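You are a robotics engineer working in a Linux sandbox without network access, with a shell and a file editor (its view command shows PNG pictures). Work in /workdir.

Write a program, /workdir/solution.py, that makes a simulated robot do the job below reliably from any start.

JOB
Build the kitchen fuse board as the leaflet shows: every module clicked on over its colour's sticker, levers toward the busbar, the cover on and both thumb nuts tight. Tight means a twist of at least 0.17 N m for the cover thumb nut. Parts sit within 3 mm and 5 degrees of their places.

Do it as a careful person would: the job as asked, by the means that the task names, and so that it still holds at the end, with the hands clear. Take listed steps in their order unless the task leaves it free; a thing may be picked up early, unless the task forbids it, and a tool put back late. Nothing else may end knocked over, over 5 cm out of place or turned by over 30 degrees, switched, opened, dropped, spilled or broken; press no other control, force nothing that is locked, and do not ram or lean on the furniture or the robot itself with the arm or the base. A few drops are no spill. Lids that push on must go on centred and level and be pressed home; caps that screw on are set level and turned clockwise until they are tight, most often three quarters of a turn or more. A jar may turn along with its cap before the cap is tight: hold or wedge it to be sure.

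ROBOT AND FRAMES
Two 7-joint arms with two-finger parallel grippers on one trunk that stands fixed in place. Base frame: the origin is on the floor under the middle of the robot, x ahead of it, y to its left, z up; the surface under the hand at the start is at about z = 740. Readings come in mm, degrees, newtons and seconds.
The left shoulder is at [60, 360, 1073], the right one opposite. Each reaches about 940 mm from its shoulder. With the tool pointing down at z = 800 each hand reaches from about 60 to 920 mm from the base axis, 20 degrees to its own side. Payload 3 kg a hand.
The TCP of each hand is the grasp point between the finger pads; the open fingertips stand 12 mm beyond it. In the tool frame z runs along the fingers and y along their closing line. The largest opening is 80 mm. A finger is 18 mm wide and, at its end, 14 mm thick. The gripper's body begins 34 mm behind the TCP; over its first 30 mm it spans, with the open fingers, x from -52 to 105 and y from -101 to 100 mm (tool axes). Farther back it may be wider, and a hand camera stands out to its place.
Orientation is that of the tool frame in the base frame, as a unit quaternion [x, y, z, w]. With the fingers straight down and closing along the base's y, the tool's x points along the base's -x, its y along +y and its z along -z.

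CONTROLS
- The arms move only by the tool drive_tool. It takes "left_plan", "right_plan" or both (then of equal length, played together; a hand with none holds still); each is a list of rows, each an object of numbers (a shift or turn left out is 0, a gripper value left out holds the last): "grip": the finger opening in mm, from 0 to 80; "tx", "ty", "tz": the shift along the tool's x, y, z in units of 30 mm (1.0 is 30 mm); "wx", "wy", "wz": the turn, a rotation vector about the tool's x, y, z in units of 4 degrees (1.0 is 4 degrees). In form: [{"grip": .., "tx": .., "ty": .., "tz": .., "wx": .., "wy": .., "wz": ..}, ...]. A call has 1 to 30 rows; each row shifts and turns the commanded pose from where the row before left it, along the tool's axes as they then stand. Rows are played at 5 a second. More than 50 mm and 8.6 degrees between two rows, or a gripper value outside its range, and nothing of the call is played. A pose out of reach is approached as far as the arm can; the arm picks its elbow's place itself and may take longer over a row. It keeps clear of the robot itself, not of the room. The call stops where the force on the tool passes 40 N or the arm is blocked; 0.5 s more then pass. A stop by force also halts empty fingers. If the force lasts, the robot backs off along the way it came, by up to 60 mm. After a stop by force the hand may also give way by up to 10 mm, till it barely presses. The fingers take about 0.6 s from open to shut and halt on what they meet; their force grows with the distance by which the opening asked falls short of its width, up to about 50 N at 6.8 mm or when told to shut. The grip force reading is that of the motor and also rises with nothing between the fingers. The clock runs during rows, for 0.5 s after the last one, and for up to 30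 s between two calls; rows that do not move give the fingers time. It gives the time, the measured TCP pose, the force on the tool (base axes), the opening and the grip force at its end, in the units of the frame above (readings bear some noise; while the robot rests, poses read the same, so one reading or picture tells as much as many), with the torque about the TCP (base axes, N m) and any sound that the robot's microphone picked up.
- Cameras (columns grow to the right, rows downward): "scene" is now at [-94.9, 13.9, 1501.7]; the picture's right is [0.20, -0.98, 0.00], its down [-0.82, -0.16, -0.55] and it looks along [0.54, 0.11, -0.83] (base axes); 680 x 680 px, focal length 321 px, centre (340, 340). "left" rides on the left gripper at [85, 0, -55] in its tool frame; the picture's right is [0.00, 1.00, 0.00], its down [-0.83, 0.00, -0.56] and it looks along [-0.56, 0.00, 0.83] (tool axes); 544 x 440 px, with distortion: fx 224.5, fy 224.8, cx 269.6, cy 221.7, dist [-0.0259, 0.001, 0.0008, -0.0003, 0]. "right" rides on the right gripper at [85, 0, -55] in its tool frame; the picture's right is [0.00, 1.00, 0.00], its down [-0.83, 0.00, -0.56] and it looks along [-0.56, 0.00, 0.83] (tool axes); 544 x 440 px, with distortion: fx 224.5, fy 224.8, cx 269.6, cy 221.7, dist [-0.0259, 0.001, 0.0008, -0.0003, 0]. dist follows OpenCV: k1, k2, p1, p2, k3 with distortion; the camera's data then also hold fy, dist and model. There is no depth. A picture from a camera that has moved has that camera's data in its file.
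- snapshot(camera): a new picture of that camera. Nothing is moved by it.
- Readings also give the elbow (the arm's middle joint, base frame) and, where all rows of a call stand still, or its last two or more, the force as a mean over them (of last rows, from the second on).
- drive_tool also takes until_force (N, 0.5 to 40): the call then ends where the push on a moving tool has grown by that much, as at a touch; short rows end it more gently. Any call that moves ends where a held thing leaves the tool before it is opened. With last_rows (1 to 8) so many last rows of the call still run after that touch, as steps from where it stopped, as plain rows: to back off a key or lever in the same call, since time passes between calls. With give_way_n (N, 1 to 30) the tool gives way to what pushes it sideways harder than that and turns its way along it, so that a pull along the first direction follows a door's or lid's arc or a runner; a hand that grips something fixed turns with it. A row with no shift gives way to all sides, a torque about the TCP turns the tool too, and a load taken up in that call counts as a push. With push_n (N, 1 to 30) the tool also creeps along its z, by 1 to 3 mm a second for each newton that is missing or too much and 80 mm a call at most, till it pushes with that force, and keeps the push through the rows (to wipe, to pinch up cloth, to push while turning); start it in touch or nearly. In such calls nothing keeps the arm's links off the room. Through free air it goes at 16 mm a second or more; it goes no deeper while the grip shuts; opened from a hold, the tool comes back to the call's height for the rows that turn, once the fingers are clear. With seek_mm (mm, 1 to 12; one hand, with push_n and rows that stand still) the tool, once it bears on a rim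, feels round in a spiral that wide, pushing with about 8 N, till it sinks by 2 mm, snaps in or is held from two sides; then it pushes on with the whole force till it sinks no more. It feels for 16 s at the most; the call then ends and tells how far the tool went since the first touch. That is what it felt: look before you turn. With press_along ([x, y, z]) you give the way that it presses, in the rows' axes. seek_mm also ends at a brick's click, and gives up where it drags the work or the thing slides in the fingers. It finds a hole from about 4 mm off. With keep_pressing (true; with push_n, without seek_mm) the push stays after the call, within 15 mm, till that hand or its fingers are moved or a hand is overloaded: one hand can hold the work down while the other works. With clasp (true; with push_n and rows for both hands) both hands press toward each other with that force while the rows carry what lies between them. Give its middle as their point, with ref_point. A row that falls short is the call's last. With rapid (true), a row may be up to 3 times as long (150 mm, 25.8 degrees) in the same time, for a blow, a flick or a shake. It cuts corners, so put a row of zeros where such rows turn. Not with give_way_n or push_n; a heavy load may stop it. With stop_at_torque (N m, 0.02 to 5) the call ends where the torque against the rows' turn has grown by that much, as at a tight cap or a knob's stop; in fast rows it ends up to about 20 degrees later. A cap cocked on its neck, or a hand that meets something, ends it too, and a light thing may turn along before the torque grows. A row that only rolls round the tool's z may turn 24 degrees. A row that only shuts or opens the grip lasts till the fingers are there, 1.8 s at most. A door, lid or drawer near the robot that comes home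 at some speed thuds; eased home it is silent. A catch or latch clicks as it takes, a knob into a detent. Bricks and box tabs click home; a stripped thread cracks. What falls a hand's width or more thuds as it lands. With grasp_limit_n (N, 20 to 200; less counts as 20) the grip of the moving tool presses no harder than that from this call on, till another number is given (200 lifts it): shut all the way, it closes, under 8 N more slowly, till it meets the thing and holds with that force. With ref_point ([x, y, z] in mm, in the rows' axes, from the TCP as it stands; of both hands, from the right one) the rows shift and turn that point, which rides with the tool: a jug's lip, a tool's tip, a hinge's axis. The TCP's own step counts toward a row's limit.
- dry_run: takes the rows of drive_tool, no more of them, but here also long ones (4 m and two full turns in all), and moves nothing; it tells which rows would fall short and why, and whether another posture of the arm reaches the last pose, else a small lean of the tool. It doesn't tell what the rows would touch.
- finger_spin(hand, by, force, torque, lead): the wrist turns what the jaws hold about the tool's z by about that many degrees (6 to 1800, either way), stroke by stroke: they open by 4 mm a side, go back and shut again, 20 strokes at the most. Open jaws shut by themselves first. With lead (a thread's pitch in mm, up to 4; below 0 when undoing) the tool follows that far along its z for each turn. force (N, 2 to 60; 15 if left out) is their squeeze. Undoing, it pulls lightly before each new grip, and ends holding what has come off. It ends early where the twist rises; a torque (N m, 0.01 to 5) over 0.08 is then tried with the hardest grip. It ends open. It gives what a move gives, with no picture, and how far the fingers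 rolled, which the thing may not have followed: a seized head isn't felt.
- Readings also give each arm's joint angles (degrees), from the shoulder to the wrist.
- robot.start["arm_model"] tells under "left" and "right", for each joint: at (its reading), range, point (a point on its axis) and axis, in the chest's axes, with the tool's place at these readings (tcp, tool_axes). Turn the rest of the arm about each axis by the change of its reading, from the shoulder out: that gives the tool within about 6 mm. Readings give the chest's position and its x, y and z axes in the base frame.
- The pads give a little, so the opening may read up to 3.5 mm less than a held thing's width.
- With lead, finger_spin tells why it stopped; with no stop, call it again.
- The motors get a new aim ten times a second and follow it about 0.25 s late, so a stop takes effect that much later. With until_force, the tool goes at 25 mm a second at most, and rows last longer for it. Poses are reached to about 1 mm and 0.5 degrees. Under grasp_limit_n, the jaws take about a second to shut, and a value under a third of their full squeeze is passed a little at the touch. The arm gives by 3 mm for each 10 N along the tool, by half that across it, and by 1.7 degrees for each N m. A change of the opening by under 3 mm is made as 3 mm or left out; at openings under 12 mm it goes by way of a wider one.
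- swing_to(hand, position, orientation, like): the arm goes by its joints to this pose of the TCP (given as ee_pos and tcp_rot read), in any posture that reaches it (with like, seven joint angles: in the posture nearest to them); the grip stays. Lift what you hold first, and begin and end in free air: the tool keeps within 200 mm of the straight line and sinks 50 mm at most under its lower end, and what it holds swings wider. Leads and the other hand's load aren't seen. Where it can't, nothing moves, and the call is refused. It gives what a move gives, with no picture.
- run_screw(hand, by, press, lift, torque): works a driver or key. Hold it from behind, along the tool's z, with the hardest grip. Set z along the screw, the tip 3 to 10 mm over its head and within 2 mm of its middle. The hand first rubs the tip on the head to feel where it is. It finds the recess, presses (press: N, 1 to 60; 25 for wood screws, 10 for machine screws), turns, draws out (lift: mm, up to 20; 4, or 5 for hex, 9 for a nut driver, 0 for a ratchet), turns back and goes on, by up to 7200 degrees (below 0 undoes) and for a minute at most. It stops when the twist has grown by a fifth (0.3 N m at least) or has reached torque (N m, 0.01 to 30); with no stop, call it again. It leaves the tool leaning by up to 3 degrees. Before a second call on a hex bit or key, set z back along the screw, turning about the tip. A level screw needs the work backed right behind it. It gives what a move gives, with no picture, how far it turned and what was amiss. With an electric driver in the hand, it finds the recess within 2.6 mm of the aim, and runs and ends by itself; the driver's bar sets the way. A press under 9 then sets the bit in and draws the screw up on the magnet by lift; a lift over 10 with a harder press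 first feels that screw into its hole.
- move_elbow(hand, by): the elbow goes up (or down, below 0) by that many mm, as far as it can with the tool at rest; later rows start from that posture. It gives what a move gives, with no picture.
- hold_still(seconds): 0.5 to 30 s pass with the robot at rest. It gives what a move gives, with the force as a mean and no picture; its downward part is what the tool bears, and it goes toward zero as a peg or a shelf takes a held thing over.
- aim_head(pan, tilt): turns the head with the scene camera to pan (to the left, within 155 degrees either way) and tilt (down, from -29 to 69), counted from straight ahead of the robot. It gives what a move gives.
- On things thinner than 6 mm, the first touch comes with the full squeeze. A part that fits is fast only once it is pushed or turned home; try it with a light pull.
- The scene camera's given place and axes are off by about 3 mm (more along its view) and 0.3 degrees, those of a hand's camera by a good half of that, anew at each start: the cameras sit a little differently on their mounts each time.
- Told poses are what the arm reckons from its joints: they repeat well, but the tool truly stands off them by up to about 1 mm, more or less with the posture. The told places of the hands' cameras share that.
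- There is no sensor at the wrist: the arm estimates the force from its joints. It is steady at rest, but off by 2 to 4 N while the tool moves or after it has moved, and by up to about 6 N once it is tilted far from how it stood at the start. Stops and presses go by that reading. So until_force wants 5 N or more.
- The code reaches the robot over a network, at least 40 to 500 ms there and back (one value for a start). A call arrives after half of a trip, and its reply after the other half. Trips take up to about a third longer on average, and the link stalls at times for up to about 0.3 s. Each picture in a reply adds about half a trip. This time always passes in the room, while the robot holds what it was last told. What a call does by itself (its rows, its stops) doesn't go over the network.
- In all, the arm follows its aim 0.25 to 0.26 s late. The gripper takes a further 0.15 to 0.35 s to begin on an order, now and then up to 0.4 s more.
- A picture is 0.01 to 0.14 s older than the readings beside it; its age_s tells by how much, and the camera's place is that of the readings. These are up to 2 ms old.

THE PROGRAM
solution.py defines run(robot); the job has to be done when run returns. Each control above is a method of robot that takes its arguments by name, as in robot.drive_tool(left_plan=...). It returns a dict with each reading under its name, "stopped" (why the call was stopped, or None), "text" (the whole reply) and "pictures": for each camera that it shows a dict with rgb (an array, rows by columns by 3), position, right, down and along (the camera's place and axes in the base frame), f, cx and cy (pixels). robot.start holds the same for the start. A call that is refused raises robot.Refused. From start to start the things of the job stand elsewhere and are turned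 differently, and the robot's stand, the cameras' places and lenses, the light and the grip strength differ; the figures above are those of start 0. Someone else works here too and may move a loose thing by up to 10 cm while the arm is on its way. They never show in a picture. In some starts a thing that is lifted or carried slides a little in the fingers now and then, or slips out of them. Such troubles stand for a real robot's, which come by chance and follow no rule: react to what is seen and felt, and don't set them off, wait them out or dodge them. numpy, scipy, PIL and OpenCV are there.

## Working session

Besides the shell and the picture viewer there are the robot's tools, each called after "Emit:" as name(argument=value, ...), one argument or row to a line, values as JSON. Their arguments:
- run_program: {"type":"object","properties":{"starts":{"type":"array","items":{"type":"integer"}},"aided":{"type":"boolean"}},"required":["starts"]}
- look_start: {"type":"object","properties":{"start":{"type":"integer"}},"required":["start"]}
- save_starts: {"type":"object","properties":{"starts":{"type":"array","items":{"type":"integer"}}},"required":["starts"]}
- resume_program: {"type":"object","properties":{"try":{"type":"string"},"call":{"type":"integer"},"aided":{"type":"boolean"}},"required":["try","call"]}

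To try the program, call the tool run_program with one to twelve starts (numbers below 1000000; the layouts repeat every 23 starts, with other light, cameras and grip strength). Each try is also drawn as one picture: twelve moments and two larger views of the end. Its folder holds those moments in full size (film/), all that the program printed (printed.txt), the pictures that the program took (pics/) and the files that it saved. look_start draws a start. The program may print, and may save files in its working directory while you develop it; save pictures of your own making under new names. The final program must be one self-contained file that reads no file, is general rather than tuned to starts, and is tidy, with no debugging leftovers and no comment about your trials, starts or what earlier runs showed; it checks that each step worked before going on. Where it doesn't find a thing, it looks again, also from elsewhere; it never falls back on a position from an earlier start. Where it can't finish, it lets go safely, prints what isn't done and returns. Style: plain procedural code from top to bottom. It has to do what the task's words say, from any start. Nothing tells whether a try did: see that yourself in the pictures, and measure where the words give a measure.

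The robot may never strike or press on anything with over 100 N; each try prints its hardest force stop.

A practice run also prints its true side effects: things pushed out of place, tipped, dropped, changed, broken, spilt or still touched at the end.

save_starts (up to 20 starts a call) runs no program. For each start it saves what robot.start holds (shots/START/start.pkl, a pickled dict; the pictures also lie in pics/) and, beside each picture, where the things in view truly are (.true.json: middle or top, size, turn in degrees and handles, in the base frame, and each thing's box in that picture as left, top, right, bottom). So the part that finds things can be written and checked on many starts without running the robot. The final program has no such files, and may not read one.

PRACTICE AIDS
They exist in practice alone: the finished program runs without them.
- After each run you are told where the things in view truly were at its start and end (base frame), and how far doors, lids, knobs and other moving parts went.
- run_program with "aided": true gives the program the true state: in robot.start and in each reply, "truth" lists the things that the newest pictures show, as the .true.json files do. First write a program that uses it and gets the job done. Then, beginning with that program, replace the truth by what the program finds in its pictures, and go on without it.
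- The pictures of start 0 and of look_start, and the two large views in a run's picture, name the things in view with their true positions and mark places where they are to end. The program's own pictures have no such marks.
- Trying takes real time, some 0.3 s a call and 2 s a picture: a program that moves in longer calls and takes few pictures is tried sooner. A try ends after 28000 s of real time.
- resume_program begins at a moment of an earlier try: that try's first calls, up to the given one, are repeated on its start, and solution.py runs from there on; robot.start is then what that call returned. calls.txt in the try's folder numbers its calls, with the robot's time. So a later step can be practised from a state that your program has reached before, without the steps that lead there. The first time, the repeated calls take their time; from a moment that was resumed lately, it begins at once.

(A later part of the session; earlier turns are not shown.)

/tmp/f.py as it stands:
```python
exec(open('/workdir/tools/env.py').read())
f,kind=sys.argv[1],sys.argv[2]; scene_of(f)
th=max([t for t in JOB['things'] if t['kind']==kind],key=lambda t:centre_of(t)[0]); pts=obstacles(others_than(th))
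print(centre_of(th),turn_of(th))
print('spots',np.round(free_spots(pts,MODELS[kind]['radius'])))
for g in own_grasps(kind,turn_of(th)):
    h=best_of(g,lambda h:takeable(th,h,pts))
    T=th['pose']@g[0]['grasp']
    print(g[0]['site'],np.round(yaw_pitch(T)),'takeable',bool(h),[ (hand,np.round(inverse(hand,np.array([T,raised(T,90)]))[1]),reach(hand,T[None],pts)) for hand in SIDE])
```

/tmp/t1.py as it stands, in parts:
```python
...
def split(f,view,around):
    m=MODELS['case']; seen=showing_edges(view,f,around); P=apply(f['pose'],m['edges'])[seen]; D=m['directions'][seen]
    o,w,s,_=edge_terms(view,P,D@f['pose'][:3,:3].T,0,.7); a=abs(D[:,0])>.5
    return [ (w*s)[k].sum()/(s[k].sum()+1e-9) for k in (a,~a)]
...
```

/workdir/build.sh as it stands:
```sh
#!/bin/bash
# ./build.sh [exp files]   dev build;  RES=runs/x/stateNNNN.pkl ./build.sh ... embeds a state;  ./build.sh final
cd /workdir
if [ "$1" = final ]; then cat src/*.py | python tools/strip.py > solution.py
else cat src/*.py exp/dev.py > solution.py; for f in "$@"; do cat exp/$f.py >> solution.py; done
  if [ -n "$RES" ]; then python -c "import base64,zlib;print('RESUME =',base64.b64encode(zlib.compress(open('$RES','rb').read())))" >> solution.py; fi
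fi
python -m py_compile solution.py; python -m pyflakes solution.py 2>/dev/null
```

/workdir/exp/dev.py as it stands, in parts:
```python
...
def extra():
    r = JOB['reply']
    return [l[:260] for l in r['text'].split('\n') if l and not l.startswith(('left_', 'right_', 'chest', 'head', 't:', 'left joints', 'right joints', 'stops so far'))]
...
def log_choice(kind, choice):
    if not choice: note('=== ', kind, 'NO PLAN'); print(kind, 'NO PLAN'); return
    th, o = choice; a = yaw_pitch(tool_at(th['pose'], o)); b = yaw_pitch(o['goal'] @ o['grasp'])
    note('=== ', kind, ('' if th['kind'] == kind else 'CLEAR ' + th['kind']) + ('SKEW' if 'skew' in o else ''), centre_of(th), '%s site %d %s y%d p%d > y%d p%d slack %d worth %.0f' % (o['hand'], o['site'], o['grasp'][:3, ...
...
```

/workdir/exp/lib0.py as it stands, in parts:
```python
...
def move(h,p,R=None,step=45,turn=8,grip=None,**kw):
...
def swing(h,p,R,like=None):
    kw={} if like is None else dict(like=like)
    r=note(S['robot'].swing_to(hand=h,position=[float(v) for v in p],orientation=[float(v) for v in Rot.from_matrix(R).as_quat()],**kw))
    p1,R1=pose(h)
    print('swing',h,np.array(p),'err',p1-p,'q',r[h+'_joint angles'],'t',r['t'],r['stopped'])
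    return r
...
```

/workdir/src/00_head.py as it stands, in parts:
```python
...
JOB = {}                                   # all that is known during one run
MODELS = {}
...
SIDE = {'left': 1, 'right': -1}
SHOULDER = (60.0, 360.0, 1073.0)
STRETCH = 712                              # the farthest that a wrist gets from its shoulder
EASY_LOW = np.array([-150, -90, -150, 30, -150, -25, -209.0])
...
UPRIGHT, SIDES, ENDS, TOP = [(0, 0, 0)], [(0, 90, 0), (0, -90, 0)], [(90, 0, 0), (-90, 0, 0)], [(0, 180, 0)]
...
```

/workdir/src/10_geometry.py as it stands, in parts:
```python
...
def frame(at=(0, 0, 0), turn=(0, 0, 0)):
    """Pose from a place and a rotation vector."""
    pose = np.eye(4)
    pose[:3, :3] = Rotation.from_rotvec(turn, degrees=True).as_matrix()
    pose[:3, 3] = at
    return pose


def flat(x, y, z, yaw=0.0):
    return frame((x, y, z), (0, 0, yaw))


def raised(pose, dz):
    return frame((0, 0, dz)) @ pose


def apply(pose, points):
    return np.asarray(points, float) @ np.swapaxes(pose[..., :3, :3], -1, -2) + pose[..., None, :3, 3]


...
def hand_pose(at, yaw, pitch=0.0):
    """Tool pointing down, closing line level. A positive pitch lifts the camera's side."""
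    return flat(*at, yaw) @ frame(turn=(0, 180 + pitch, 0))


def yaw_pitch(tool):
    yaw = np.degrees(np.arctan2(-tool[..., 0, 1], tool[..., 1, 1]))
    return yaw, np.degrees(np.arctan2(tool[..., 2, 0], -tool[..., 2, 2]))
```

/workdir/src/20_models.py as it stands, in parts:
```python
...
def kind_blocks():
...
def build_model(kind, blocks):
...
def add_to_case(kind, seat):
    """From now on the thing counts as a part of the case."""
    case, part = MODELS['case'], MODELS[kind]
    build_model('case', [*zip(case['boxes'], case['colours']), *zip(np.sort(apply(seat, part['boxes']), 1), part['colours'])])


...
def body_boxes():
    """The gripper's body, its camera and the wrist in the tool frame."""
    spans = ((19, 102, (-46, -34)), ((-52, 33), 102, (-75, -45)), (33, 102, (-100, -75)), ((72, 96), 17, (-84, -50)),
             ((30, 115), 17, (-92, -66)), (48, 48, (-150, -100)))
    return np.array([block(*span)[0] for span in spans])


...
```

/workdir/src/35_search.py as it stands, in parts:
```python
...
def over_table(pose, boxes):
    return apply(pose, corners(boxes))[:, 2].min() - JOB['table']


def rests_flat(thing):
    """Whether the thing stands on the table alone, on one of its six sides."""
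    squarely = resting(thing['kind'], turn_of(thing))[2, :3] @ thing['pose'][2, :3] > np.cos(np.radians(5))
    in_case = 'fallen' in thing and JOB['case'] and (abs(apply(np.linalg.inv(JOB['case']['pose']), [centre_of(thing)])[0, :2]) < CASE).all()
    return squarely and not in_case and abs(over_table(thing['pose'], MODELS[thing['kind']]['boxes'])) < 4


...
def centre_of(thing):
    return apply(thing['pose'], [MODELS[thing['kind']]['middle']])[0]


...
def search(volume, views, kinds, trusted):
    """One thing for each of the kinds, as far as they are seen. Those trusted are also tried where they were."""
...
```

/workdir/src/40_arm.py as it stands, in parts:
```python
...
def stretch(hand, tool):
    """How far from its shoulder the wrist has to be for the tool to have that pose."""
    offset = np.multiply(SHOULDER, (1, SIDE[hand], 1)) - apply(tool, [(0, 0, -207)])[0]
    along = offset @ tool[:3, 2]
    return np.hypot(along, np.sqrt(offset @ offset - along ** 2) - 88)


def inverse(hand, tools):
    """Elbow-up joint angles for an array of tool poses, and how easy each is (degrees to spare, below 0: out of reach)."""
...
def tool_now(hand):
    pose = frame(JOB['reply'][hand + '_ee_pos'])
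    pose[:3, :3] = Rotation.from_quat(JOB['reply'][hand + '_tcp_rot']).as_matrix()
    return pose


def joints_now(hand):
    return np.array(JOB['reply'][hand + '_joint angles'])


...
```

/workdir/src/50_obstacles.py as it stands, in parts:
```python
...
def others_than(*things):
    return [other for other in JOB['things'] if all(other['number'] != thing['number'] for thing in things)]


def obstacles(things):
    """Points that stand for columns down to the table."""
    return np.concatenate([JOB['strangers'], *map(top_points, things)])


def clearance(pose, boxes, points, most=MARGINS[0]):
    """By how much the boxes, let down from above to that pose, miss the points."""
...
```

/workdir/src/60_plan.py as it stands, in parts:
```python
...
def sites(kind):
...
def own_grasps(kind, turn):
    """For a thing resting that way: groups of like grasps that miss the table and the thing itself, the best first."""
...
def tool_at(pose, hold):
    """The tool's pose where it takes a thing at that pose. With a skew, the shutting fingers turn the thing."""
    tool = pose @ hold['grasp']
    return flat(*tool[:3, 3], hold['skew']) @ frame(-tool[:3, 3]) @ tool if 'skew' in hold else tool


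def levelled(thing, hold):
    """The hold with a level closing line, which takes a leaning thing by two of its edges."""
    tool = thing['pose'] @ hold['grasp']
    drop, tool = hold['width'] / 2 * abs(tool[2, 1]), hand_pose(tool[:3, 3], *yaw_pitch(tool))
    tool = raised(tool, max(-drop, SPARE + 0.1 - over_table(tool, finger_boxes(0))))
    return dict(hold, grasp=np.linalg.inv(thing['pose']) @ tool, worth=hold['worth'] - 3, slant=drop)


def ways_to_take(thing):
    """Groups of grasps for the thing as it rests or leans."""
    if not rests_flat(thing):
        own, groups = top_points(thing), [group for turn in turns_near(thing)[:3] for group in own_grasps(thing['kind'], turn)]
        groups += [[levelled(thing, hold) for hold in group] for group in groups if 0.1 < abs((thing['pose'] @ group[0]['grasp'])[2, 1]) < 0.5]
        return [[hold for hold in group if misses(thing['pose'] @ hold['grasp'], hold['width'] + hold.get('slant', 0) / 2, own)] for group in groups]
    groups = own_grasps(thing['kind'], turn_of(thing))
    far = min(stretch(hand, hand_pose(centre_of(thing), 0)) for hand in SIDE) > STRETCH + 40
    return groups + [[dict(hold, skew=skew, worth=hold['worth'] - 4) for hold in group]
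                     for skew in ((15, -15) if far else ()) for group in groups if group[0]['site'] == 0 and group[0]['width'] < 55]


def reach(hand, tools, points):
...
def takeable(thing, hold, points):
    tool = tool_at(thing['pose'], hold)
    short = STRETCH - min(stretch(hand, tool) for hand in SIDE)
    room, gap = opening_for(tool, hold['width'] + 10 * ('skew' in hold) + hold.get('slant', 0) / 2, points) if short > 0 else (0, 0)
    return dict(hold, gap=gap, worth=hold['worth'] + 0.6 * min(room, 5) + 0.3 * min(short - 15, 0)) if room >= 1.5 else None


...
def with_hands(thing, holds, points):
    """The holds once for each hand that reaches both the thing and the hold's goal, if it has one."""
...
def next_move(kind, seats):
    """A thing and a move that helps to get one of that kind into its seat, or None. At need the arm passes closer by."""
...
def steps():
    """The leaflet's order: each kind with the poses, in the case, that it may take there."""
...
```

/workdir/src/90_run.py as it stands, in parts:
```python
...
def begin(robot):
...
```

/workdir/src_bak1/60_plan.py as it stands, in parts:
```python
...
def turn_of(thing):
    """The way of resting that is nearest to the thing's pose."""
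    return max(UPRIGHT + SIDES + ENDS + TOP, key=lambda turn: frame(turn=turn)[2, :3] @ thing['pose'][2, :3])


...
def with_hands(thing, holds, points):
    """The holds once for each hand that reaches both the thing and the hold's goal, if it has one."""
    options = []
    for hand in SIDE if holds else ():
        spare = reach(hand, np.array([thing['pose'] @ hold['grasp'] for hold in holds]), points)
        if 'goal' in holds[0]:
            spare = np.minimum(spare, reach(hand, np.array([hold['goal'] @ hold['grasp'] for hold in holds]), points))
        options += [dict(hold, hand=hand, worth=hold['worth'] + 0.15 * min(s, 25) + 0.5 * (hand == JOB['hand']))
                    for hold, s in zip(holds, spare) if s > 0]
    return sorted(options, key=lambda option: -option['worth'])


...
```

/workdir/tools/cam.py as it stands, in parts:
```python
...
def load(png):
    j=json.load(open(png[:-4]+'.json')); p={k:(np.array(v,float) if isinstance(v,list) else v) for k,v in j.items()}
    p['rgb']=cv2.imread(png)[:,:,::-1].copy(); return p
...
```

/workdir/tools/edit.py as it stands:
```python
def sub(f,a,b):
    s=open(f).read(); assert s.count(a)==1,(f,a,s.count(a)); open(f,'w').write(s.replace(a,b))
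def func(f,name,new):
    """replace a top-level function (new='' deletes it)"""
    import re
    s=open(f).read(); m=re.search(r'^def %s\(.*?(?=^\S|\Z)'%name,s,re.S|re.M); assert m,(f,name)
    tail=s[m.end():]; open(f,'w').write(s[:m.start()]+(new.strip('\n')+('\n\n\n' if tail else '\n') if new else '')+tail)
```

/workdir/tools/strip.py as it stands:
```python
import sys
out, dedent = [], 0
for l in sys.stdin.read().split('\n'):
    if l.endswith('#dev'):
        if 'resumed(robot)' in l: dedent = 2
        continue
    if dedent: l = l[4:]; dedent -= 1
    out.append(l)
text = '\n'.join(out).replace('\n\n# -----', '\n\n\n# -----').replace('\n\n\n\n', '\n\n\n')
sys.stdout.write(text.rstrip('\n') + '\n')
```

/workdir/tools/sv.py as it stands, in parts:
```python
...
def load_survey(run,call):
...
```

```bash
cd /workdir; for f in $(grep -l "===.*SKEW" runs/03[0-8]*/log.txt); do echo $f | cut -c6-16; grep -A9 "===.*SKEW" $f | grep -E "===.*SKEW|gripped|set down|!" | sed -E 's/ +/ /g; s/ slack.*//' | cut -c1-110; done 2>/dev/null | head -70; sed -n '/^86[1-9] /p;/^87[0-2] /p' runs/035_start64/trace.txt | cut -c1-150
```

```text
035_start60
[630 899s] === purple module SKEW [901.9 -82. 778.2] right site 0 [ 6. 0. 64.5] y157 p58 > y150 p58
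[647 919s] gripped 47.0 of 45.0 off [-0.1 0. 0.4]
035_start64
[855 1027s] === white module SKEW [ 866.7 -117.2 750.3] right site 0 [-10. -0. 65.] y52 p-30 > y0 p60
[907 1085s] === white module SKEW [ 867. -117.5 750.1] right site 0 [-10. -0. 65.] y52 p-30 > y0 p60
036_start30
[949 1168s] === end stop SKEW [ 886.3 -112.2 758.9] right site 0 [ 0. 0. 33.5] y161 p48 > y0 p48
[964 1195s] gripped 47.5 of 48.0 off [-0.1 0.3 -0.1]
038_start36
[1787 2461s] === purple module SKEW [904.7 -33.6 778.4] right site 0 [12. 0. 69.5] y-180 p48 > y30 p48
[1801 2483s] gripped 0.0 of 45.0 off [-0.6 0.1 0.4]
038_start41
[1245 1804s] === white module SKEW [ 864.7 -118.2 749.2] right site 0 [-10. -0. 65.] y52 p-30 > y0 p60
[1305 1891s] === white module SKEW [ 865.8 -117.3 748.8] right site 0 [10. 0. 65.] y52 p-30 > y0 p60
862 drive r [-273.9  180.1   41.7] [ 51.8 -30. ] F [ 2.3 -2.7  0.1] T [ 24.  38. -13.] op 69.4  
863 drive r [-273.9  180.1   29.1] [ 52.2 -30.1] F [ 2.7 -2.1  3.6] T [26. 32. -1.] op 69.4  
864 drive r [-274.8  180.    28.8] [ 51.9 -30.1] F [ 5.6 -1.3 10.9] T [-11.  -2.  12.] op 69.7  
865 drive r [-274.6  179.6   81.7] [ 51.7 -29.8] F [ 0.9 -2.6 -1.3] T [ 13.  22. -10.] op 69.4  
866 drive r [-274.8  179.7   81.8] [ 51.7 -29.8] F [ 1.  -2.7 -1.4] T [12. 22. -9.] op 80.1  
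867 swing r [-194.9  150.4  137.4] [179.9  45. ] F [ 0.8 -3.7  0.2] T [ 21.  17. -20.] op 80.1  
868 drive r [-195.   150.3  137.3] [179.9  45. ] F [ 1.  -2.8 -0.8] T [ 11.  32. -12.] op 80.1  
870 swing r [-207.6  104.3  137.5] [149.8  45. ] F [ 3.1 -3.6 -1.7] T [12. 47. -4.] op 80.1  
871 drive r [-207.5  105.1  137.4] [150.5  44.9] F [ 0.8 -3.1 -0.6] T [ 6. 28. -9.] op 80.1  
```

```bash
cd /workdir; for s in 36 38 40 42 46 47; do echo == $s; awk '/DROP/{d=$0} /===/&&!/NO PLAN/{c=$0} /survey:/{s=$0} /NO PLAN/{if(!seen[d]++){print c; print d; print s; print $0}}' runs/038_start$s/log.txt | sed -E 's/ +/ /g; s/ site.*> / > /; s/ slack.*worth//' | python -c "
import sys,re
L=sys.stdin.read().splitlines()
for i in range(0,len(L),4):
    k=re.search(r'=== (.*) NO PLAN',L[i+3]).group(1)
    print(L[i][:110]); print('   ',L[i+1][:80]); print('   ',[p for p in L[i+2].split('; ') if k in p][:3], L[i+3][:7])
"; done; cat tools/sv.py
```

```text
== 36
[153 226s] === grommet [ 388. -134.9 751. ] left > y0 p37 17 SEAT
    [46 83s] DROP grommet [-86 1 90]
    ['grommet [642 132] ASKEW [-0.86, -0.0, -0.52] 0.73', 'grommet [362 -5] up 0.50', 'grommet [ 388 -135] up 0.49'] [203 29
[1787 2461s] === purple module SKEW [904.7 -33.6 778.4] right > y30 p48 5 to [ 282.5 -117.5]
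    [1234 1783s] DROP red module [-62 25 157]
    ['purple module [944 -18] (0, -90, 0) 0.61'] [1845 2
== 38
[2198 3445s] === nut [ 356.7 -223.6 750.4] left > y-95 p0 18 SEAT
    [2141 3370s] DROP nut [-104 55 153]
    ['nut [336 127] (90, 0, 0) 0.24', 'nut [ 357 -224] up 0.22'] [2299 3
== 40
[526 762s] === dark module [792.4 29.2 777.1] left > y-87 p-7 19 SEAT
    [544 793s] DROP dark module [-26 -17 213]
    ['dark module [922 49] (0, -90, 0) 0.43'] [601 86
[1397 2105s] === end stop [571.3 -3.2 759. ] right > y-150 p-27 17 to [315. -75.]
    [1202 1824s] DROP end stop [-32 -98 97]
    ['end stop [950 134] (0, 90, 0) 0.53'] [1460 2
== 42
[317 488s] === busbar CLEAR red module [ 354.5 -198.9 777.3] left > y0 p7 25 to [377.5 5. ]
    [196 284s] DROP busbar [237 181 106]
    ['busbar [ 327 -271] (-90, 0, 0) 0.59'] [343 52
[989 1514s] === blue module [456.5 87.1 776.7] right > y-179 p0 19 SEAT
    [1004 1534s] DROP blue module [ 27 -30 169]
    ['blue module [506 -89] ASKEW [0.98, 0.14, -0.14] 0.50'] [1063 1
[1592 2448s] === orange module [738.3 -46.5 777. ] left > y1 p-7 19 SEAT
    [1610 2507s] DROP orange module [ -5 3 154]
    ['orange module [506 -89] ASKEW [0.98, 0.14, -0.14] 0.51'] [1669 2
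[2723 4245s] === green module [ 751. -150.9 776.1] right > y-179 p0 20 SEAT
    [2740 4269s] DROP green module [-62 20 151]
    ['green module [506 -89] ASKEW [0.98, 0.14, -0.14] 0.40'] [2797 4
[4034 6302s] === end stop [763.5 39. 759.1] right > y-179 p-15 14 SEAT
    [3179 5007s] DROP white module [ 271 -154 111]
    ['end stop [871 -38] (0, 90, 0) 0.45', 'end stop [763 39] up 0.32'] [4074 6
[4450 6992s] === cover [731.8 -94.2 793.7] right > y60 p7 26 to [322.5 27.5]
    [4291 6746s] DROP cover [-176 -10 153]
    [] [4565 7
== 46
[3322 5203s] === nut [246.1 291.9 750. ] right > y90 p7 22 to [522.5 -52.5]
    [3341 5249s] DROP nut [136 -18 104]
    ['nut [414 164] ASKEW [0.0, 1.0, -0.01] 0.30'] [3399 5
== 47
[198 298s] === busbar [564. 236.4 753.4] left > y172 p0 20 SEAT
    [214 319s] DROP busbar [ 9 -49 102]
    ['busbar [522 153] ASKEW [-0.02, -0.89, -0.45] 0.22'] [271 38
# sv.py RUN:CALL:kind ... : close views of a saved survey with the found things of that kind drawn
exec(open('/workdir/tools/drops.py').read())
def load_survey(run,call):
    S=pickle.load(open('/workdir/runs/%s/survey%04d.pkl'%(run,call),'rb'))
    st=sorted(glob.glob('/workdir/runs/%s/state*.pkl'%run)); before=[f for f in st if int(f[-8:-4])<call][-1]; after=[f for f in st if int(f[-8:-4])>=call][0]
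    B=pickle.load(open(before,'rb')); JOB.update(B); JOB['tints']=S['tints']; JOB['things']=S['things']; JOB['case']=[t for t in S['things'] if t['kind']=='case'][0]
    A=pickle.load(open(after,'rb')); JOB['strangers']=A['strangers']; JOB['over table']=A['over table']
    build_model('case',kind_blocks()['case']); gave=[]
    import re
    n=0
    for l in open('/workdir/runs/%s/log.txt'%run):
        m=re.match(r'\[(\d+) ',l)
        if m and int(m.group(1))>call: break
        if 'GAVE UP' in l: gave.append(n)
        if '  seated' in l or 'GAVE UP' in l: pass
        if 'checkpoint' in l: 
            f='/workdir/runs/%s/state%04d.pkl'%(run,int(m.group(1))); n=20-len(pickle.load(open(f,'rb'))['to do'])
    for i,(k,seats) in enumerate(steps()[:20-S['left']]):
        if i not in gave: add_to_case(k,seats[0])
    JOB['to do']=steps()[20-S['left']:]
    for v in S['views']: v['image']=cv2.imdecode(v['image'],1)
    S['before']=B; return S
if sys.argv[0].endswith('sv.py'):
    ims=[]
    for a in sys.argv[1:]:
        run,call,kind=a.split(':'); S=load_survey('038_start'+run if len(run)==2 else run,int(call)); kind=JOB['to do'][0][0] if not kind else kind
        T=[t for t in S['things'] if t['kind'].startswith(kind)]; d=S['before']['doubted']
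        th=min(T,key=lambda t:np.linalg.norm(centre_of(t)-centre_of(d))) if T and d else T[0] if T else d
        th=next((t for t in T if 'fallen' in t),th)
        print(a,th['kind'],centre_of(th).round(),'in case',apply(np.linalg.inv(JOB['case']['pose']),[centre_of(th)])[0].round(),th['pose'][2,:3].round(2),'merit %.2f'%th.get('merit',0),'fallen' in th,len(S['views']))
        for v in best_views(S['views'],th,8)[::2]:
            im,P=crop(v,centre_of(th),270,max(150,2.4*MODELS[th['kind']]['radius'])); E_=apply(th['pose'],MODELS[th['kind']]['edges'])
            for q in P(E_[in_sight(v,E_,JOB['things'])])[::2]: cv2.circle(im,(int(q[0]),int(q[1])),1,(255,0,0),-1)
            ims.append(im)
    save('view/a.png',tile(ims,4))
```

```bash
cd /workdir; export OMP_NUM_THREADS=1; grep -n "tool_at\|skew" src/*.py exp/*.py tools/*.py | cut -c1-140; grep "===" runs/035_start64/log.txt | grep white | cut -c1-170; ls runs/035_start64/state0[89]* runs/038_start36/state17* runs/035_start60/state06* runs/036_start30/state09*; python - <<'E'
import json
for c in ['scene']:
    for t in json.load(open(f'/workdir/shots/13/pics/000_{c}.true.json'))['things']:
        if 'purple' in t['name']: print(t)
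E
```

```text
src/60_plan.py:62:def tool_at(pose, hold):
src/60_plan.py:63:    """The tool's pose where it takes a thing at that pose. With a skew, the shutting fingers turn the thing."""
src/60_plan.py:65:    return flat(*tool[:3, 3], hold['skew']) @ frame(-tool[:3, 3]) @ tool if 'skew' in hold else tool
src/60_plan.py:84:    return groups + [[dict(hold, skew=skew, worth=hold['worth'] - 4) for hold in group]
src/60_plan.py:85:                     for skew in ((15, -15) if far else ()) for group in groups if group[0]['site'] == 0 and group[0]['wid
src/60_plan.py:153:    tool = tool_at(thing['pose'], hold)
src/60_plan.py:155:    room, gap = opening_for(tool, hold['width'] + 10 * ('skew' in hold) + hold.get('slant', 0) / 2, points) if short > 0 
src/60_plan.py:167:    options, tools = [], np.array([tool_at(thing['pose'], hold) for hold in holds])
src/80_handle.py:24:    if not travel(hand, raised(tool_at(thing['pose'], option), 90)) or seen_again(thing, look(hand), 8) is None:
src/80_handle.py:26:    seen = seen_again(thing, look(hand), 2) if move(hand, raised(tool_at(thing['pose'], option), 28)) else None
src/80_handle.py:27:    goal = None if seen is None else tool_at(seen, option)
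src/90_run.py:44:        start = choice and (choice[1]['hand'], tool_at(choice[0]['pose'], choice[1]))
exp/dev.py:52:    th, o = choice; a = yaw_pitch(tool_at(th['pose'], o)); b = yaw_pitch(o['goal'] @ o['grasp'])
exp/dev.py:53:    note('=== ', kind, ('' if th['kind'] == kind else 'CLEAR ' + th['kind']) + ('SKEW' if 'skew' in o else ''), centre_of(th),
tools/cover_all.py:12:            chain+='%d/%d '%(c[1]['site'],round(yaw_pitch(tool_at(th['pose'],c[1]))[1]))
tools/tf4.py:11:    print(D['name'],kind[:7],loc.round().astype(int),th['pose'][2,:3].round(1),'%.0fs'%(time.time()-t0),'NO PLAN' if not c e
[855 1027s] ===  white module SKEW [ 866.7 -117.2  750.3] right site 0 [-10.  -0.  65.] y52 p-30 > y0 p60 slack 24 worth 18 to [ 312.5 -120. ]
[907 1085s] ===  white module SKEW [ 867.  -117.5  750.1] right site 0 [-10.  -0.  65.] y52 p-30 > y0 p60 slack 24 worth 16 to [ 312.5 -120. ]
[962 1165s] ===  white module  [ 868.2 -117.2  749.9] right site 2 [-10.   1.  36.] y156 p38 > y30 p38 slack 14 worth 21 to [ 329.  -148.6]
[989 1214s] ===  white module  [ 312.9 -120.1  748.5] right site 0 [-10.   0.  65.] y120 p50 > y-150 p-40 slack 14 worth 22 to [ 312.5 -120. ]
[1016 1249s] ===  white module  [ 313.  -119.8  773. ] left site 0 [ 4.   0.  64.5] y-150 p0 > y-180 p0 slack 14 worth 19 SEAT
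runs/035_start60/state0609.pkl
runs/035_start60/state0649.pkl
runs/035_start64/state0815.pkl
runs/035_start64/state0855.pkl
runs/035_start64/state0865.pkl
runs/035_start64/state0920.pkl
runs/036_start30/state0913.pkl
runs/036_start30/state0949.pkl
runs/038_start36/state1747.pkl
runs/038_start36/state1787.pkl
{'name': 'purple oven breaker', 'centre': [905.0, -35.0, 777.0], 'size': [17.0, 80.0, 74.0], 'yaw': 165.0, 'tilt': 0, 'foot_top_z': [740.0, 814.0], 'box': [381, 245, 398, 265]}
```

```bash
cd /workdir; diff -r src src_bak5; cat tools/edit.py; cat tools/cover_all.py
```

```text
diff -r src/60_plan.py src_bak5/60_plan.py
121c121
<         gap = 0.5 + 0.5 * gap if seat[0, 3] > 0 else -0.4 - 0.35 * gap
---
>         gap = 1.0 if seat[0, 3] > 0 else -0.4
def sub(f,a,b):
    s=open(f).read(); assert s.count(a)==1,(f,a,s.count(a)); open(f,'w').write(s.replace(a,b))
def func(f,name,new):
    """replace a top-level function (new='' deletes it)"""
    import re
    s=open(f).read(); m=re.search(r'^def %s\(.*?(?=^\S|\Z)'%name,s,re.S|re.M); assert m,(f,name)
    tail=s[m.end():]; open(f,'w').write(s[:m.start()]+(new.strip('\n')+('\n\n\n' if tail else '\n') if new else '')+tail)
# every kind x every rest on an open table: moves of the shortest plan
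exec(open('/workdir/tools/env.py').read())
JOB.update(pickle.load(open('runs/036_start26/state0236.pkl','rb'))); JOB['failed']=[]
JOB['things']=[JOB['case']]; JOB['strangers']=JOB['strangers'][:1]; build_model('case',kind_blocks()['case'])
for kind in sys.argv[1:] or ['grommet','busbar','earth bar','red module','blue module','white module','end stop','nut','cover']:
    seats=dict(steps())[kind]; s='%-13s'%kind
    for turn in UPRIGHT+SIDES+ENDS+TOP:
        th={'kind':kind,'number':99,'pose':flat(420,220,JOB['table'],40)@resting(kind,turn)}; chain=''
        for n in range(5):
            c=shortest_plan([th],seats)
            if not c: chain+='X'; break
            chain+='%d/%d '%(c[1]['site'],round(yaw_pitch(tool_at(th['pose'],c[1]))[1]))
            if 'seat' in c[1]: break
            th=dict(th,pose=c[1]['goal'])
        s+=' | '+chain
    print(s,flush=True)
```

```bash
cd /workdir; export OMP_NUM_THREADS=1; python - <<'E'
exec(open('tools/edit.py').read())
func('src/60_plan.py','tool_at','''
def skewed(kind, hold, skew):
    """The hold turned about the vertical, which takes a standing thing by two opposite edges; None if the pads miss them."""
    grasp, (x, y, top) = flat(0, 0, 0, skew) @ hold['grasp'], sites(kind)[0][0][0][1]
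    edges = apply(np.linalg.inv(grasp), [(-np.sign(skew) * side * x, side * y, top - 3) for side in (1, -1)])
    on_pads = (abs(edges[:, 0]) < 7).all() and (abs(edges[:, 2] - 3) < 7).all()
    return dict(hold, grasp=grasp, width=np.ptp(edges[:, 1]), worth=hold['worth'] - 4, skew=skew) if on_pads else None
''')
sub('src/60_plan.py','''    groups = own_grasps(thing['kind'], turn_of(thing))
    far = min(stretch(hand, hand_pose(centre_of(thing), 0)) for hand in SIDE) > STRETCH + 40
    return groups + [[dict(hold, skew=skew, worth=hold['worth'] - 4) for hold in group]
                     for skew in ((15, -15) if far else ()) for group in groups if group[0]['site'] == 0 and group[0]['width'] < 55]
''','''    groups = own_grasps(thing['kind'], turn_of(thing))
    far = min(stretch(hand, hand_pose(centre_of(thing), 0)) for hand in SIDE) > STRETCH + 40
    skews = (12, -12, 24, -24) if far and turn_of(thing) in UPRIGHT and thing['kind'] not in ('cover', 'busbar', 'nut') else ()
    return groups + [[hold for hold in (skewed(thing['kind'], hold, skew) for hold in group) if hold]
                     for skew in skews for group in groups if group[0]['site'] == 0]
''')
sub('src/60_plan.py',"tool = tool_at(thing['pose'], hold)\n","tool = thing['pose'] @ hold['grasp']\n")
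sub('src/60_plan.py',"hold['width'] + 10 * ('skew' in hold) + hold.get","hold['width'] + hold.get")
sub('src/60_plan.py',"np.array([tool_at(thing['pose'], hold) for hold in holds])","np.array([thing['pose'] @ hold['grasp'] for hold in holds])")
sub('src/80_handle.py',"raised(tool_at(thing['pose'], option), 90)","raised(thing['pose'] @ option['grasp'], 90)")
sub('src/80_handle.py',"raised(tool_at(thing['pose'], option), 28)","raised(thing['pose'] @ option['grasp'], 28)")
sub('src/80_handle.py',"tool_at(seen, option)","seen @ option['grasp']")
sub('src/90_run.py',"tool_at(choice[0]['pose'], choice[1])","choice[0]['pose'] @ choice[1]['grasp']")
sub('exp/dev.py',"tool_at(th['pose'], o)","th['pose'] @ o['grasp']")
sub('exp/dev.py',"('SKEW' if 'skew' in o else '')","('SKEW %d w%.1f' % (o['skew'], o['width']) if 'skew' in o else '')")
E
echo "def tool_at(pose,hold): return pose@hold['grasp']" >> tools/env.py
cat > tools/nm.py <<'E'
# nm.py STATE... : next_move chain for saved states
exec(open('/workdir/tools/env.py').read())
for f in sys.argv[1:]:
    JOB.update(pickle.load(open('runs/'+f.replace(':','/state')+'.pkl','rb'))); build_model('case',kind_blocks()['case']); JOB['failed']=[]
    for kind, seats in steps()[:len(steps()) - len(JOB['to do'])]: add_to_case(kind, seats[0])
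    kind,seats=steps()[len(steps()) - len(JOB['to do'])]; print(f)
    for _ in range(5):
        t0=time.time(); c=next_move(kind,seats); log_choice(kind,c)
        if c: print('     stretch %.0f  %.0fs'%(stretch(c[1]['hand'],c[0]['pose']@c[1]['grasp']),time.time()-t0))
        if not c or 'seat' in c[1]: break
        c[0]['pose']=c[1]['goal']; c[0].pop('fallen',0)
E
python tools/nm.py 038_start36:1787 035_start60:0609 035_start64:0855 036_start30:0949
```

```text
038_start36:1787
[1787 0s] ===  purple module SKEW 24 w48.0 [904.74 -33.58 778.41] right site 0 [ 7.3  3.3 67.5] y-171 p48 > y24 p48 slack 14 worth 9 to [ 282.5 -117.5]
     stretch 712  5s
[1787 0s] ===  purple module  [ 282.5  -117.5   776.85] left site 0 [ 4.   0.  64.5] y0 p0 > y-180 p0 slack 14 worth 19 SEAT
     stretch 445  1s
035_start60:0609
[609 0s] ===  purple module SKEW 24 w48.0 [901.86 -82.02 778.22] right site 0 [ 1.8  0.8 67.5] y-14 p-45 > y-156 p-45 slack 14 worth 14 to [270.  -87.5]
     stretch 710  4s
[609 0s] ===  purple module  [270.   -87.5  776.85] left site 0 [ 4.  -0.  64.5] y180 p0 > y-85 p0 slack 14 worth 19 SEAT
     stretch 413  1s
035_start64:0855
[855 0s] ===  white module  [ 866.68 -117.16  750.25] right site 2 [-10.   1.  36.] y157 p38 > y30 p38 slack 14 worth 21 to [ 329.   -148.58]
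     stretch 692  5s
[855 0s] ===  white module  [ 312.5 -120.   748.5] right site 0 [-10.   0.  65.] y120 p50 > y-150 p-40 slack 14 worth 22 to [ 312.5 -120. ]
     stretch 385  2s
[855 0s] ===  white module  [ 312.5 -120.   773. ] left site 0 [ 4.   0.  64.5] y-150 p0 > y-180 p0 slack 14 worth 19 SEAT
     stretch 459  2s
036_start30:0949
[949 0s] ===  end stop SKEW 24 w47.5 [ 886.27 -112.21  758.92] right site 0 [ 1.8  0.8 33.5] y170 p48 > y24 p48 slack 14 worth 20 to [ 337.5 -102.5]
     stretch 690  14s
[949 0s] ===  end stop  [ 337.5 -102.5  759. ] left site 0 [ 6.   0.  33.5] y0 p0 > y-111 p0 slack 14 worth 16 SEAT
     stretch 464  8s
```

```bash
cd /workdir; export OMP_NUM_THREADS=1; python - <<'E'
exec(open('tools/edit.py').read())
sub('src/60_plan.py',"skews = (12, -12, 24, -24) if","skews = (15, -15, 25, -25, 34, -34) if")
E
python tools/nm.py 038_start36:1787 035_start60:0609 036_start30:0949 | grep -A1 SKEW
```

```text
[609 0s] ===  purple module SKEW 34 w46.8 [901.86 -82.02 778.22] right site 0 [ 1.7  1.1 67.5] y-4 p-45 > y-146 p-45 slack 14 worth 17 to [270.  -87.5]
     stretch 704  4s
--
[949 0s] ===  end stop SKEW 25 w47.3 [ 886.27 -112.21  758.92] right site 0 [ 0.   0.  36.5] y171 p48 > y25 p48 slack 14 worth 20 to [ 337.5 -102.5]
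     stretch 691  12s
```

```bash
cd /workdir; cat > exp/e22.py <<'E'

def run(robot):
    begin(robot)
    hand = JOB['hand'] = 'right'
    move(hand, raised(tool_now(hand), 40))
    for yaw, pitch in ((201, 48), (201, 55), (21, -40), (190, 48)):
        centre = np.array([905, -35, 905.0]); way = flat(0, 0, 0, 21)[:3, 0]
        goal = hand_pose(centre - 60 * way, yaw, pitch)
        swing(hand, raised(goal, 60), inverse(hand, raised(goal, 60)[None])[0][0], False)
        move(hand, goal)
        d = 0
        while stretch(hand, frame(way * d) @ goal) < 706: d += 1
        out = []
        for k in range(9):
            g = frame(way * (d + 2 * k)) @ goal
            ok = move(hand, g); move(hand, g)
            out.append('%.0f>%.1f(e%.1f q%.0f%s)' % (stretch(hand, g), stretch(hand, tool_now(hand)), np.linalg.norm(tool_now(hand)[:3, 3] - g[:3, 3]), joints_now(hand)[3], '' if ok else ' X'))
        print(yaw, pitch, ' '.join(out)); print(extra())
        move(hand, goal); move(hand, raised(goal, 100))
E
./build.sh e22
```

```text
(no output)
```

Emit:
run_program(
  starts=[36],
)

```text
start 36: the program ran to its end; ended at 96 s after 89 calls; force stops 0; side effects: none; picture: runs/039_start36/film.png
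truly, at the start (base frame, mm): fuse board case middle [570.0, 85.0, 776.0], turned -180.0 degrees; cable entry grommet middle [361.0, -4.0, 751.0], turned -73.0 degrees; cable entry grommet middle [682.0, 224.0, 751.0], turned -16.0 degrees; cable entry grommet middle [387.0, -134.0, 751.0], turned -9.0 degrees; yellow busbar middle [250.0, 254.0, 753.0], turned 62.0 degrees; fuse board cover middle [579.0, -103.0, 754.0], turned 175.0 degrees; red isolator middle [418.0, 272.0, 758.0], turned 88.0 degrees; yellow safety trip middle [244.0, 8.0, 758.0], turned 155.0 degrees; black hob breaker middle [788.0, 106.0, 777.0], turned -164.0 degrees; purple oven breaker middle [905.0, -35.0, 777.0], turned 165.0 degrees; blue worktop breaker middle [414.0, -48.0, 777.0], turned -172.0 degrees; orange washer breaker middle [739.0, 190.0, 777.0], turned 177.0 degrees; pink fridge breaker middle [850.0, 8.0, 777.0], turned 178.0 degrees; green lighting breaker middle [749.0, 9.0, 777.0], turned -178.0 degrees; blanking module middle [781.0, -119.0, 749.0], turned 142.0 degrees; rail end stop middle [825.0, 203.0, 759.0], turned -172.0 degrees
truly, at the end (base frame, mm): fuse board case middle [570.0, 85.0, 776.0], turned -180.0 degrees; cable entry grommet middle [361.0, -4.0, 751.0], turned -73.0 degrees; cable entry grommet middle [682.0, 224.0, 751.0], turned -16.0 degrees; cable entry grommet middle [387.0, -134.0, 751.0], turned -9.0 degrees; yellow busbar middle [250.0, 254.0, 753.0], turned 62.0 degrees; fuse board cover middle [579.0, -103.0, 754.0], turned 175.0 degrees; red isolator middle [418.0, 272.0, 758.0], turned 88.0 degrees; yellow safety trip middle [244.0, 8.0, 758.0], turned 155.0 degrees; black hob breaker middle [788.0, 106.0, 777.0], turned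 -164.0 degrees; purple oven breaker middle [905.0, -35.0, 777.0], turned 165.0 degrees; blue worktop breaker middle [414.0, -48.0, 777.0], turned -172.0 degrees; orange washer breaker middle [739.0, 190.0, 777.0], turned 177.0 degrees; pink fridge breaker middle [850.0, 8.0, 777.0], turned 178.0 degrees; green lighting breaker middle [749.0, 9.0, 777.0], turned -178.0 degrees; blanking module middle [781.0, -119.0, 749.0], turned 142.0 degrees; rail end stop middle [825.0, 203.0, 759.0], turned -172.0 degrees
201 48 706>706.7(e1.4 q48) 708>707.7(e1.0 q47) 710>710.7(e1.0 q44) 712>712.6(e1.1 q42) 714>714.1(e1.0 q40) 716>716.0(e0.8 q38) 718>718.4(e0.7 q32) 720>719.4(e1.4 q25) 722>719.2(e2.7 q29 X)
[]
201 55 707>706.3(e1.3 q49) 709>708.7(e0.3 q47) 711>711.1(e0.8 q44) 713>712.5(e0.4 q42) 715>714.8(e0.5 q40) 717>717.8(e1.1 q35) 719>719.0(e0.8 q30) 721>719.2(e1.5 q28) 723>719.3(e3.3 q28 X)
['right hand out of reach, approached as far as the arm can: row 1 (row 1: the arm is stretched; short by 3.0 mm and 0.0 degrees)']
21 -40 707>707.1(e0.4 q48) 709>709.1(e0.7 q46) 711>711.4(e0.3 q44) 713>713.2(e1.5 q42) 715>715.5(e0.7 q39) 717>716.8(e0.4 q36) 719>718.3(e0.4 q33) 721>719.2(e1.6 q26) 723>719.3(e3.5 q28 X)
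['right hand out of reach, approached as far as the arm can: row 1 (row 1: the arm is stretched; short by 4.0 mm and 0.0 degrees)']
190 48 706>705.8(e0.7 q46) 708>708.5(e1.6 q44) 710>710.8(e1.3 q41) 712>712.0(e0.4 q40) 714>714.5(e0.3 q37) 716>716.6(e1.0 q33) 718>718.1(e0.4 q25) 720>718.9(e1.3 q28) 722>719.3(e2.7 q28)
[]
```

```bash
cd /workdir; export OMP_NUM_THREADS=1; grep -n STRETCH src/*.py; python - <<'E'
exec(open('tools/edit.py').read())
sub('src/00_head.py',"STRETCH = 712 ","STRETCH = 717 ")
sub('src/60_plan.py',"> STRETCH + 40","> STRETCH + 35")
sub('src/60_plan.py',"0.3 * min(short - 15, 0)","0.3 * min(short - 20, 0)")
sub('src/60_plan.py',"(15, -15, 25, -25, 34, -34)","(15, -15, 24, -24, 32, -32)")
E
cat > tools/far13.py <<'E'
exec(open('/workdir/tools/env.py').read())
JOB.update(pickle.load(open('runs/038_start36/state1787.pkl','rb'))); JOB['failed']=[]
for kind, seats in steps()[:len(steps()) - len(JOB['to do'])]: add_to_case(kind, seats[0])
kind,seats=JOB['to do'][0]; th=[t for t in JOB['things'] if t['kind']==kind][0]; P=th['pose']
for dx,dyaw in ((0,0),(2,0),(4,0),(6,0),(2,-3),(2,3)):
    th['pose']=frame((dx,0,0))@P@flat(0,0,0,dyaw); c=next_move(kind,seats); print(dx,dyaw,end=' '); log_choice(kind,c)
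    if c: print('   stretch %.1f'%stretch(c[1]['hand'],c[0]['pose']@c[1]['grasp']))
E
python tools/far13.py
```

```text
src/00_head.py:13:STRETCH = 712                              # the farthest that a wrist gets from its shoulder
src/60_plan.py:85:    far = min(stretch(hand, hand_pose(centre_of(thing), 0)) for hand in SIDE) > STRETCH + 40
src/60_plan.py:157:    short = STRETCH - min(stretch(hand, tool) for hand in SIDE)
0 0 [1787 0s] ===  purple module SKEW 32 w47.2 [904.74 -33.58 778.41] right site 0 [ 3.4  2.1 67.5] y-163 p48 > y32 p48 slack 14 worth 10 to [ 282.5 -117.5]
   stretch 714.9
2 0 [1787 0s] ===  purple module SKEW 32 w47.2 [906.74 -33.58 778.41] right site 0 [ 3.4  2.1 67.5] y-163 p48 > y32 p48 slack 14 worth 9 to [ 282.5 -117.5]
   stretch 716.7
4 0 [1787 0s] ===  purple module SKEW 24 w48.0 [908.74 -33.58 778.41] right site 0 [ 7.3  3.3 67.5] y-171 p48 > y24 p48 slack 14 worth 7 to [ 282.5 -117.5]
   stretch 715.4
6 0 [1787 0s] ===  purple module NO PLAN
purple module NO PLAN
2 -3 [1787 0s] ===  purple module SKEW 32 w47.2 [906.74 -33.58 778.41] right site 0 [ 3.4  2.1 67.5] y-166 p48 > y32 p48 slack 14 worth 8 to [ 282.5 -117.5]
   stretch 716.8
2 3 [1787 0s] ===  purple module SKEW 32 w47.2 [906.74 -33.58 778.41] right site 0 [ 3.4  2.1 67.5] y-160 p48 > y32 p48 slack 14 worth 9 to [ 282.5 -117.5]
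   stretch 716.6
```

```bash
cd /workdir; export OMP_NUM_THREADS=1; python tools/sv.py 36:257:grommet 42:1063:blue 47:271:busbar 42:394:busbar; cat tools/why3.py
```

```text
36:257:grommet grommet [643. 132. 755.] in case [-71. -47.  15.] [-0.85  0.   -0.52] merit 0.66 True 24
42:1063:blue blue module [506. -89. 768.] in case [69. 11. 28.] [ 0.98  0.14 -0.14] merit 0.50 True 24
47:271:busbar busbar [522. 153. 762.] in case [  8. -64.  22.] [-0.02 -0.89 -0.45] merit 0.22 True 24
42:394:busbar busbar [ 327. -271.  744.] in case [251. 190.   4.] [-0.   -0.94  0.35] merit 0.55 True 23
exec(open('/workdir/tools/env.py').read())
JOB.update(pickle.load(open(sys.argv[1],'rb'))); JOB.setdefault('fixtures',JOB['strangers'])
done = steps()[:len(steps()) - len(JOB['to do'])]
for kind, seats in done: add_to_case(kind, seats[0])
kind,seats=JOB['to do'][0]; JOB['failed']=[]
for th in [t for t in JOB['things'] if t['kind']==kind]: print(kind,centre_of(th),th['pose'][2,:3],th['merit'],rests_flat(th))
t0=time.time(); c=next_move(kind,seats); log_choice(kind,c); print(time.time()-t0)
if len(sys.argv)>2:
    th['pose']=level(th)
    for xy in ((265,145),(400,200),(450,-250),(700,200)):
      for yaw in (0,90):
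        th['pose']=flat(*xy,JOB['table'],yaw)@resting(kind,turn_of(th)); t0=time.time(); c=shortest_plan([th],seats); log_choice(kind,c); print(c and turn_of(dict(th,pose=c[1]['goal'])),time.time()-t0)
```

View /workdir/view/a.png

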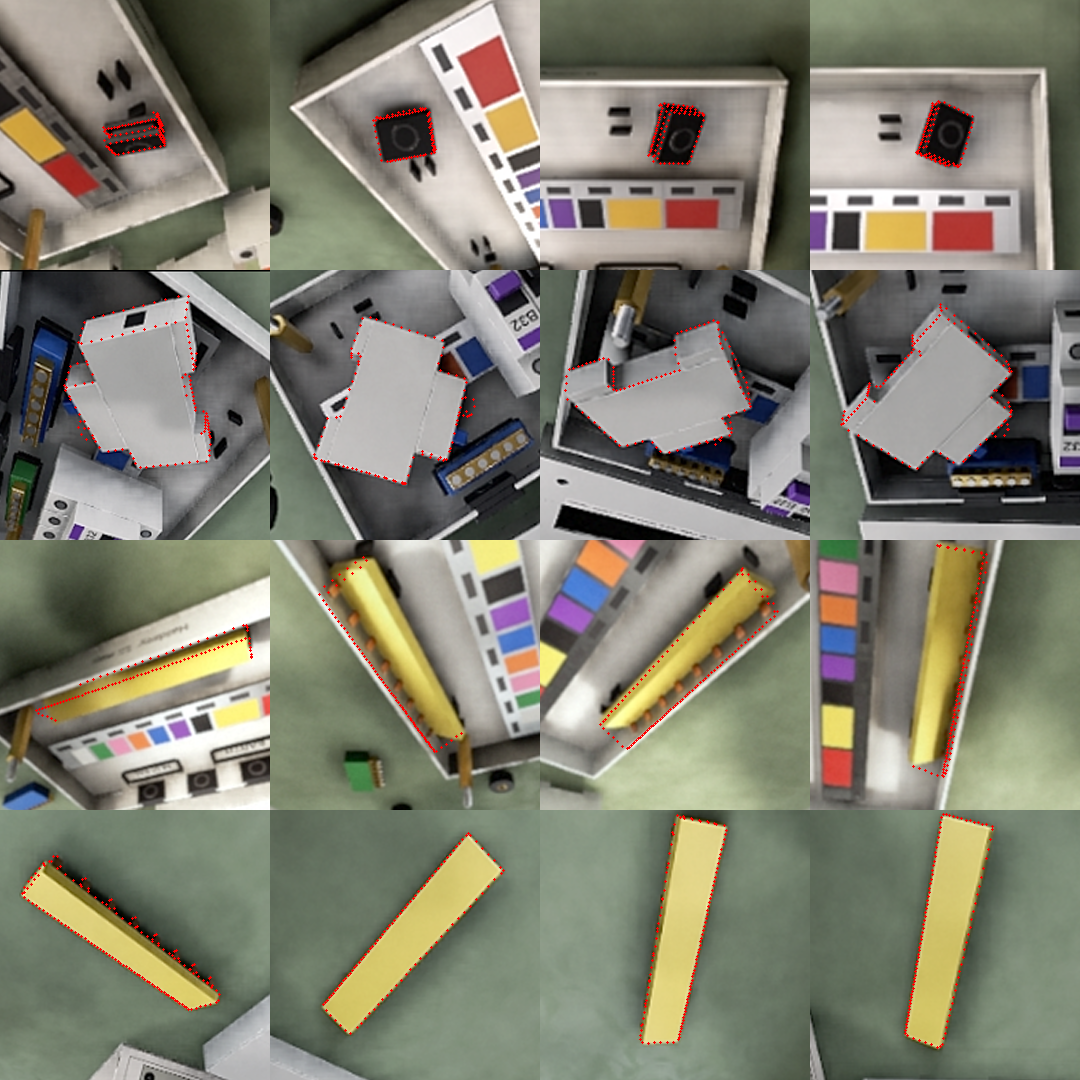

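```bash
cd /workdir; export OMP_NUM_THREADS=1; cat > tools/why4.py <<'E'
# why4.py RUN:CALL:kind : why a saved survey has no plan
import sys; ARGS=sys.argv[1:]; exec(open('/workdir/tools/sv.py').read())
from collections import Counter
for a in ARGS:
    run,call,kind=a.split(':'); S=load_survey('038_start'+run if len(run)==2 else run,int(call)); JOB['failed']=[]
    T=[t for t in S['things'] if t['kind'].startswith(kind)]; th=next((t for t in T if 'fallen' in t),T[0]); kind=th['kind']; seats=dict(steps())[kind]
    pts=obstacles(others_than(th)); print('==',a,centre_of(th).round(),th['pose'][2,:3].round(2),'flat',rests_flat(th),turn_of(th),'over',over_table(th['pose'],MODELS[kind]['boxes']).round(1))
    C=Counter(); ok=[]
    for g in ways_to_take(th):
        for h in g:
            t=th['pose']@h['grasp']; k=takeable(th,h,pts)
            why='ok' if k else 'far' if min(stretch(x,t) for x in SIDE)>STRETCH else 'body' if clearance(t,body_boxes(),pts)<1.5 else 'fingers'
            C[h['site'],'slant' in h,why]+=1
            if k: ok.append(k)
    print(sorted(C.items())); o=with_hands(th,ok[::max(1,len(ok)//40)],pts); print(' reachable',len(o),[(x['hand'][0],x['site'],np.round(yaw_pitch(th['pose']@x['grasp'])).tolist()) for x in o[:6]])
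    t0=time.time(); log_choice(kind,next_move(kind,seats)); print('%.0fs'%(time.time()-t0))
E
python tools/why4.py 36:257:grommet 42:1063:blue 47:271:busbar 42:394:busbar 2>&1 | cut -c1-420
```

```text
== 36:257:grommet [643. 132. 755.] [-0.85  0.   -0.52] flat False (0, 90, 0) over 3.8
[((1, False, 'body'), 368), ((1, False, 'far'), 40), ((1, False, 'fingers'), 309)]
 reachable 0 []
[203 0s] ===  grommet NO PLAN
grommet NO PLAN
34s
== 42:1063:blue [506. -89. 768.] [ 0.98  0.14 -0.14] flat False (0, -90, 0) over 12.2
[((0, False, 'body'), 12), ((2, True, 'body'), 3), ((2, True, 'fingers'), 1)]
 reachable 0 []
[1007 0s] ===  blue module NO PLAN
blue module NO PLAN
9s
== 47:271:busbar [522. 153. 762.] [-0.02 -0.89 -0.45] flat False (-90, 0, 0) over 8.4
[((1, True, 'body'), 17)]
 reachable 0 []
[217 0s] ===  busbar NO PLAN
busbar NO PLAN
2s
== 42:394:busbar [ 327. -271.  744.] [-0.   -0.94  0.35] flat True (-90, 0, 0) over -0.2
[((1, False, 'body'), 59), ((1, False, 'ok'), 157)]
 reachable 28 [('l', 1, [-11.0, -8.0]), ('l', 1, [-11.0, 0.0]), ('l', 1, [169.0, -0.0]), ('l', 1, [-11.0, 8.0]), ('l', 1, [169.0, 8.0]), ('l', 1, [169.0, -8.0])]
[343 0s] ===  busbar NO PLAN
busbar NO PLAN
20s
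```

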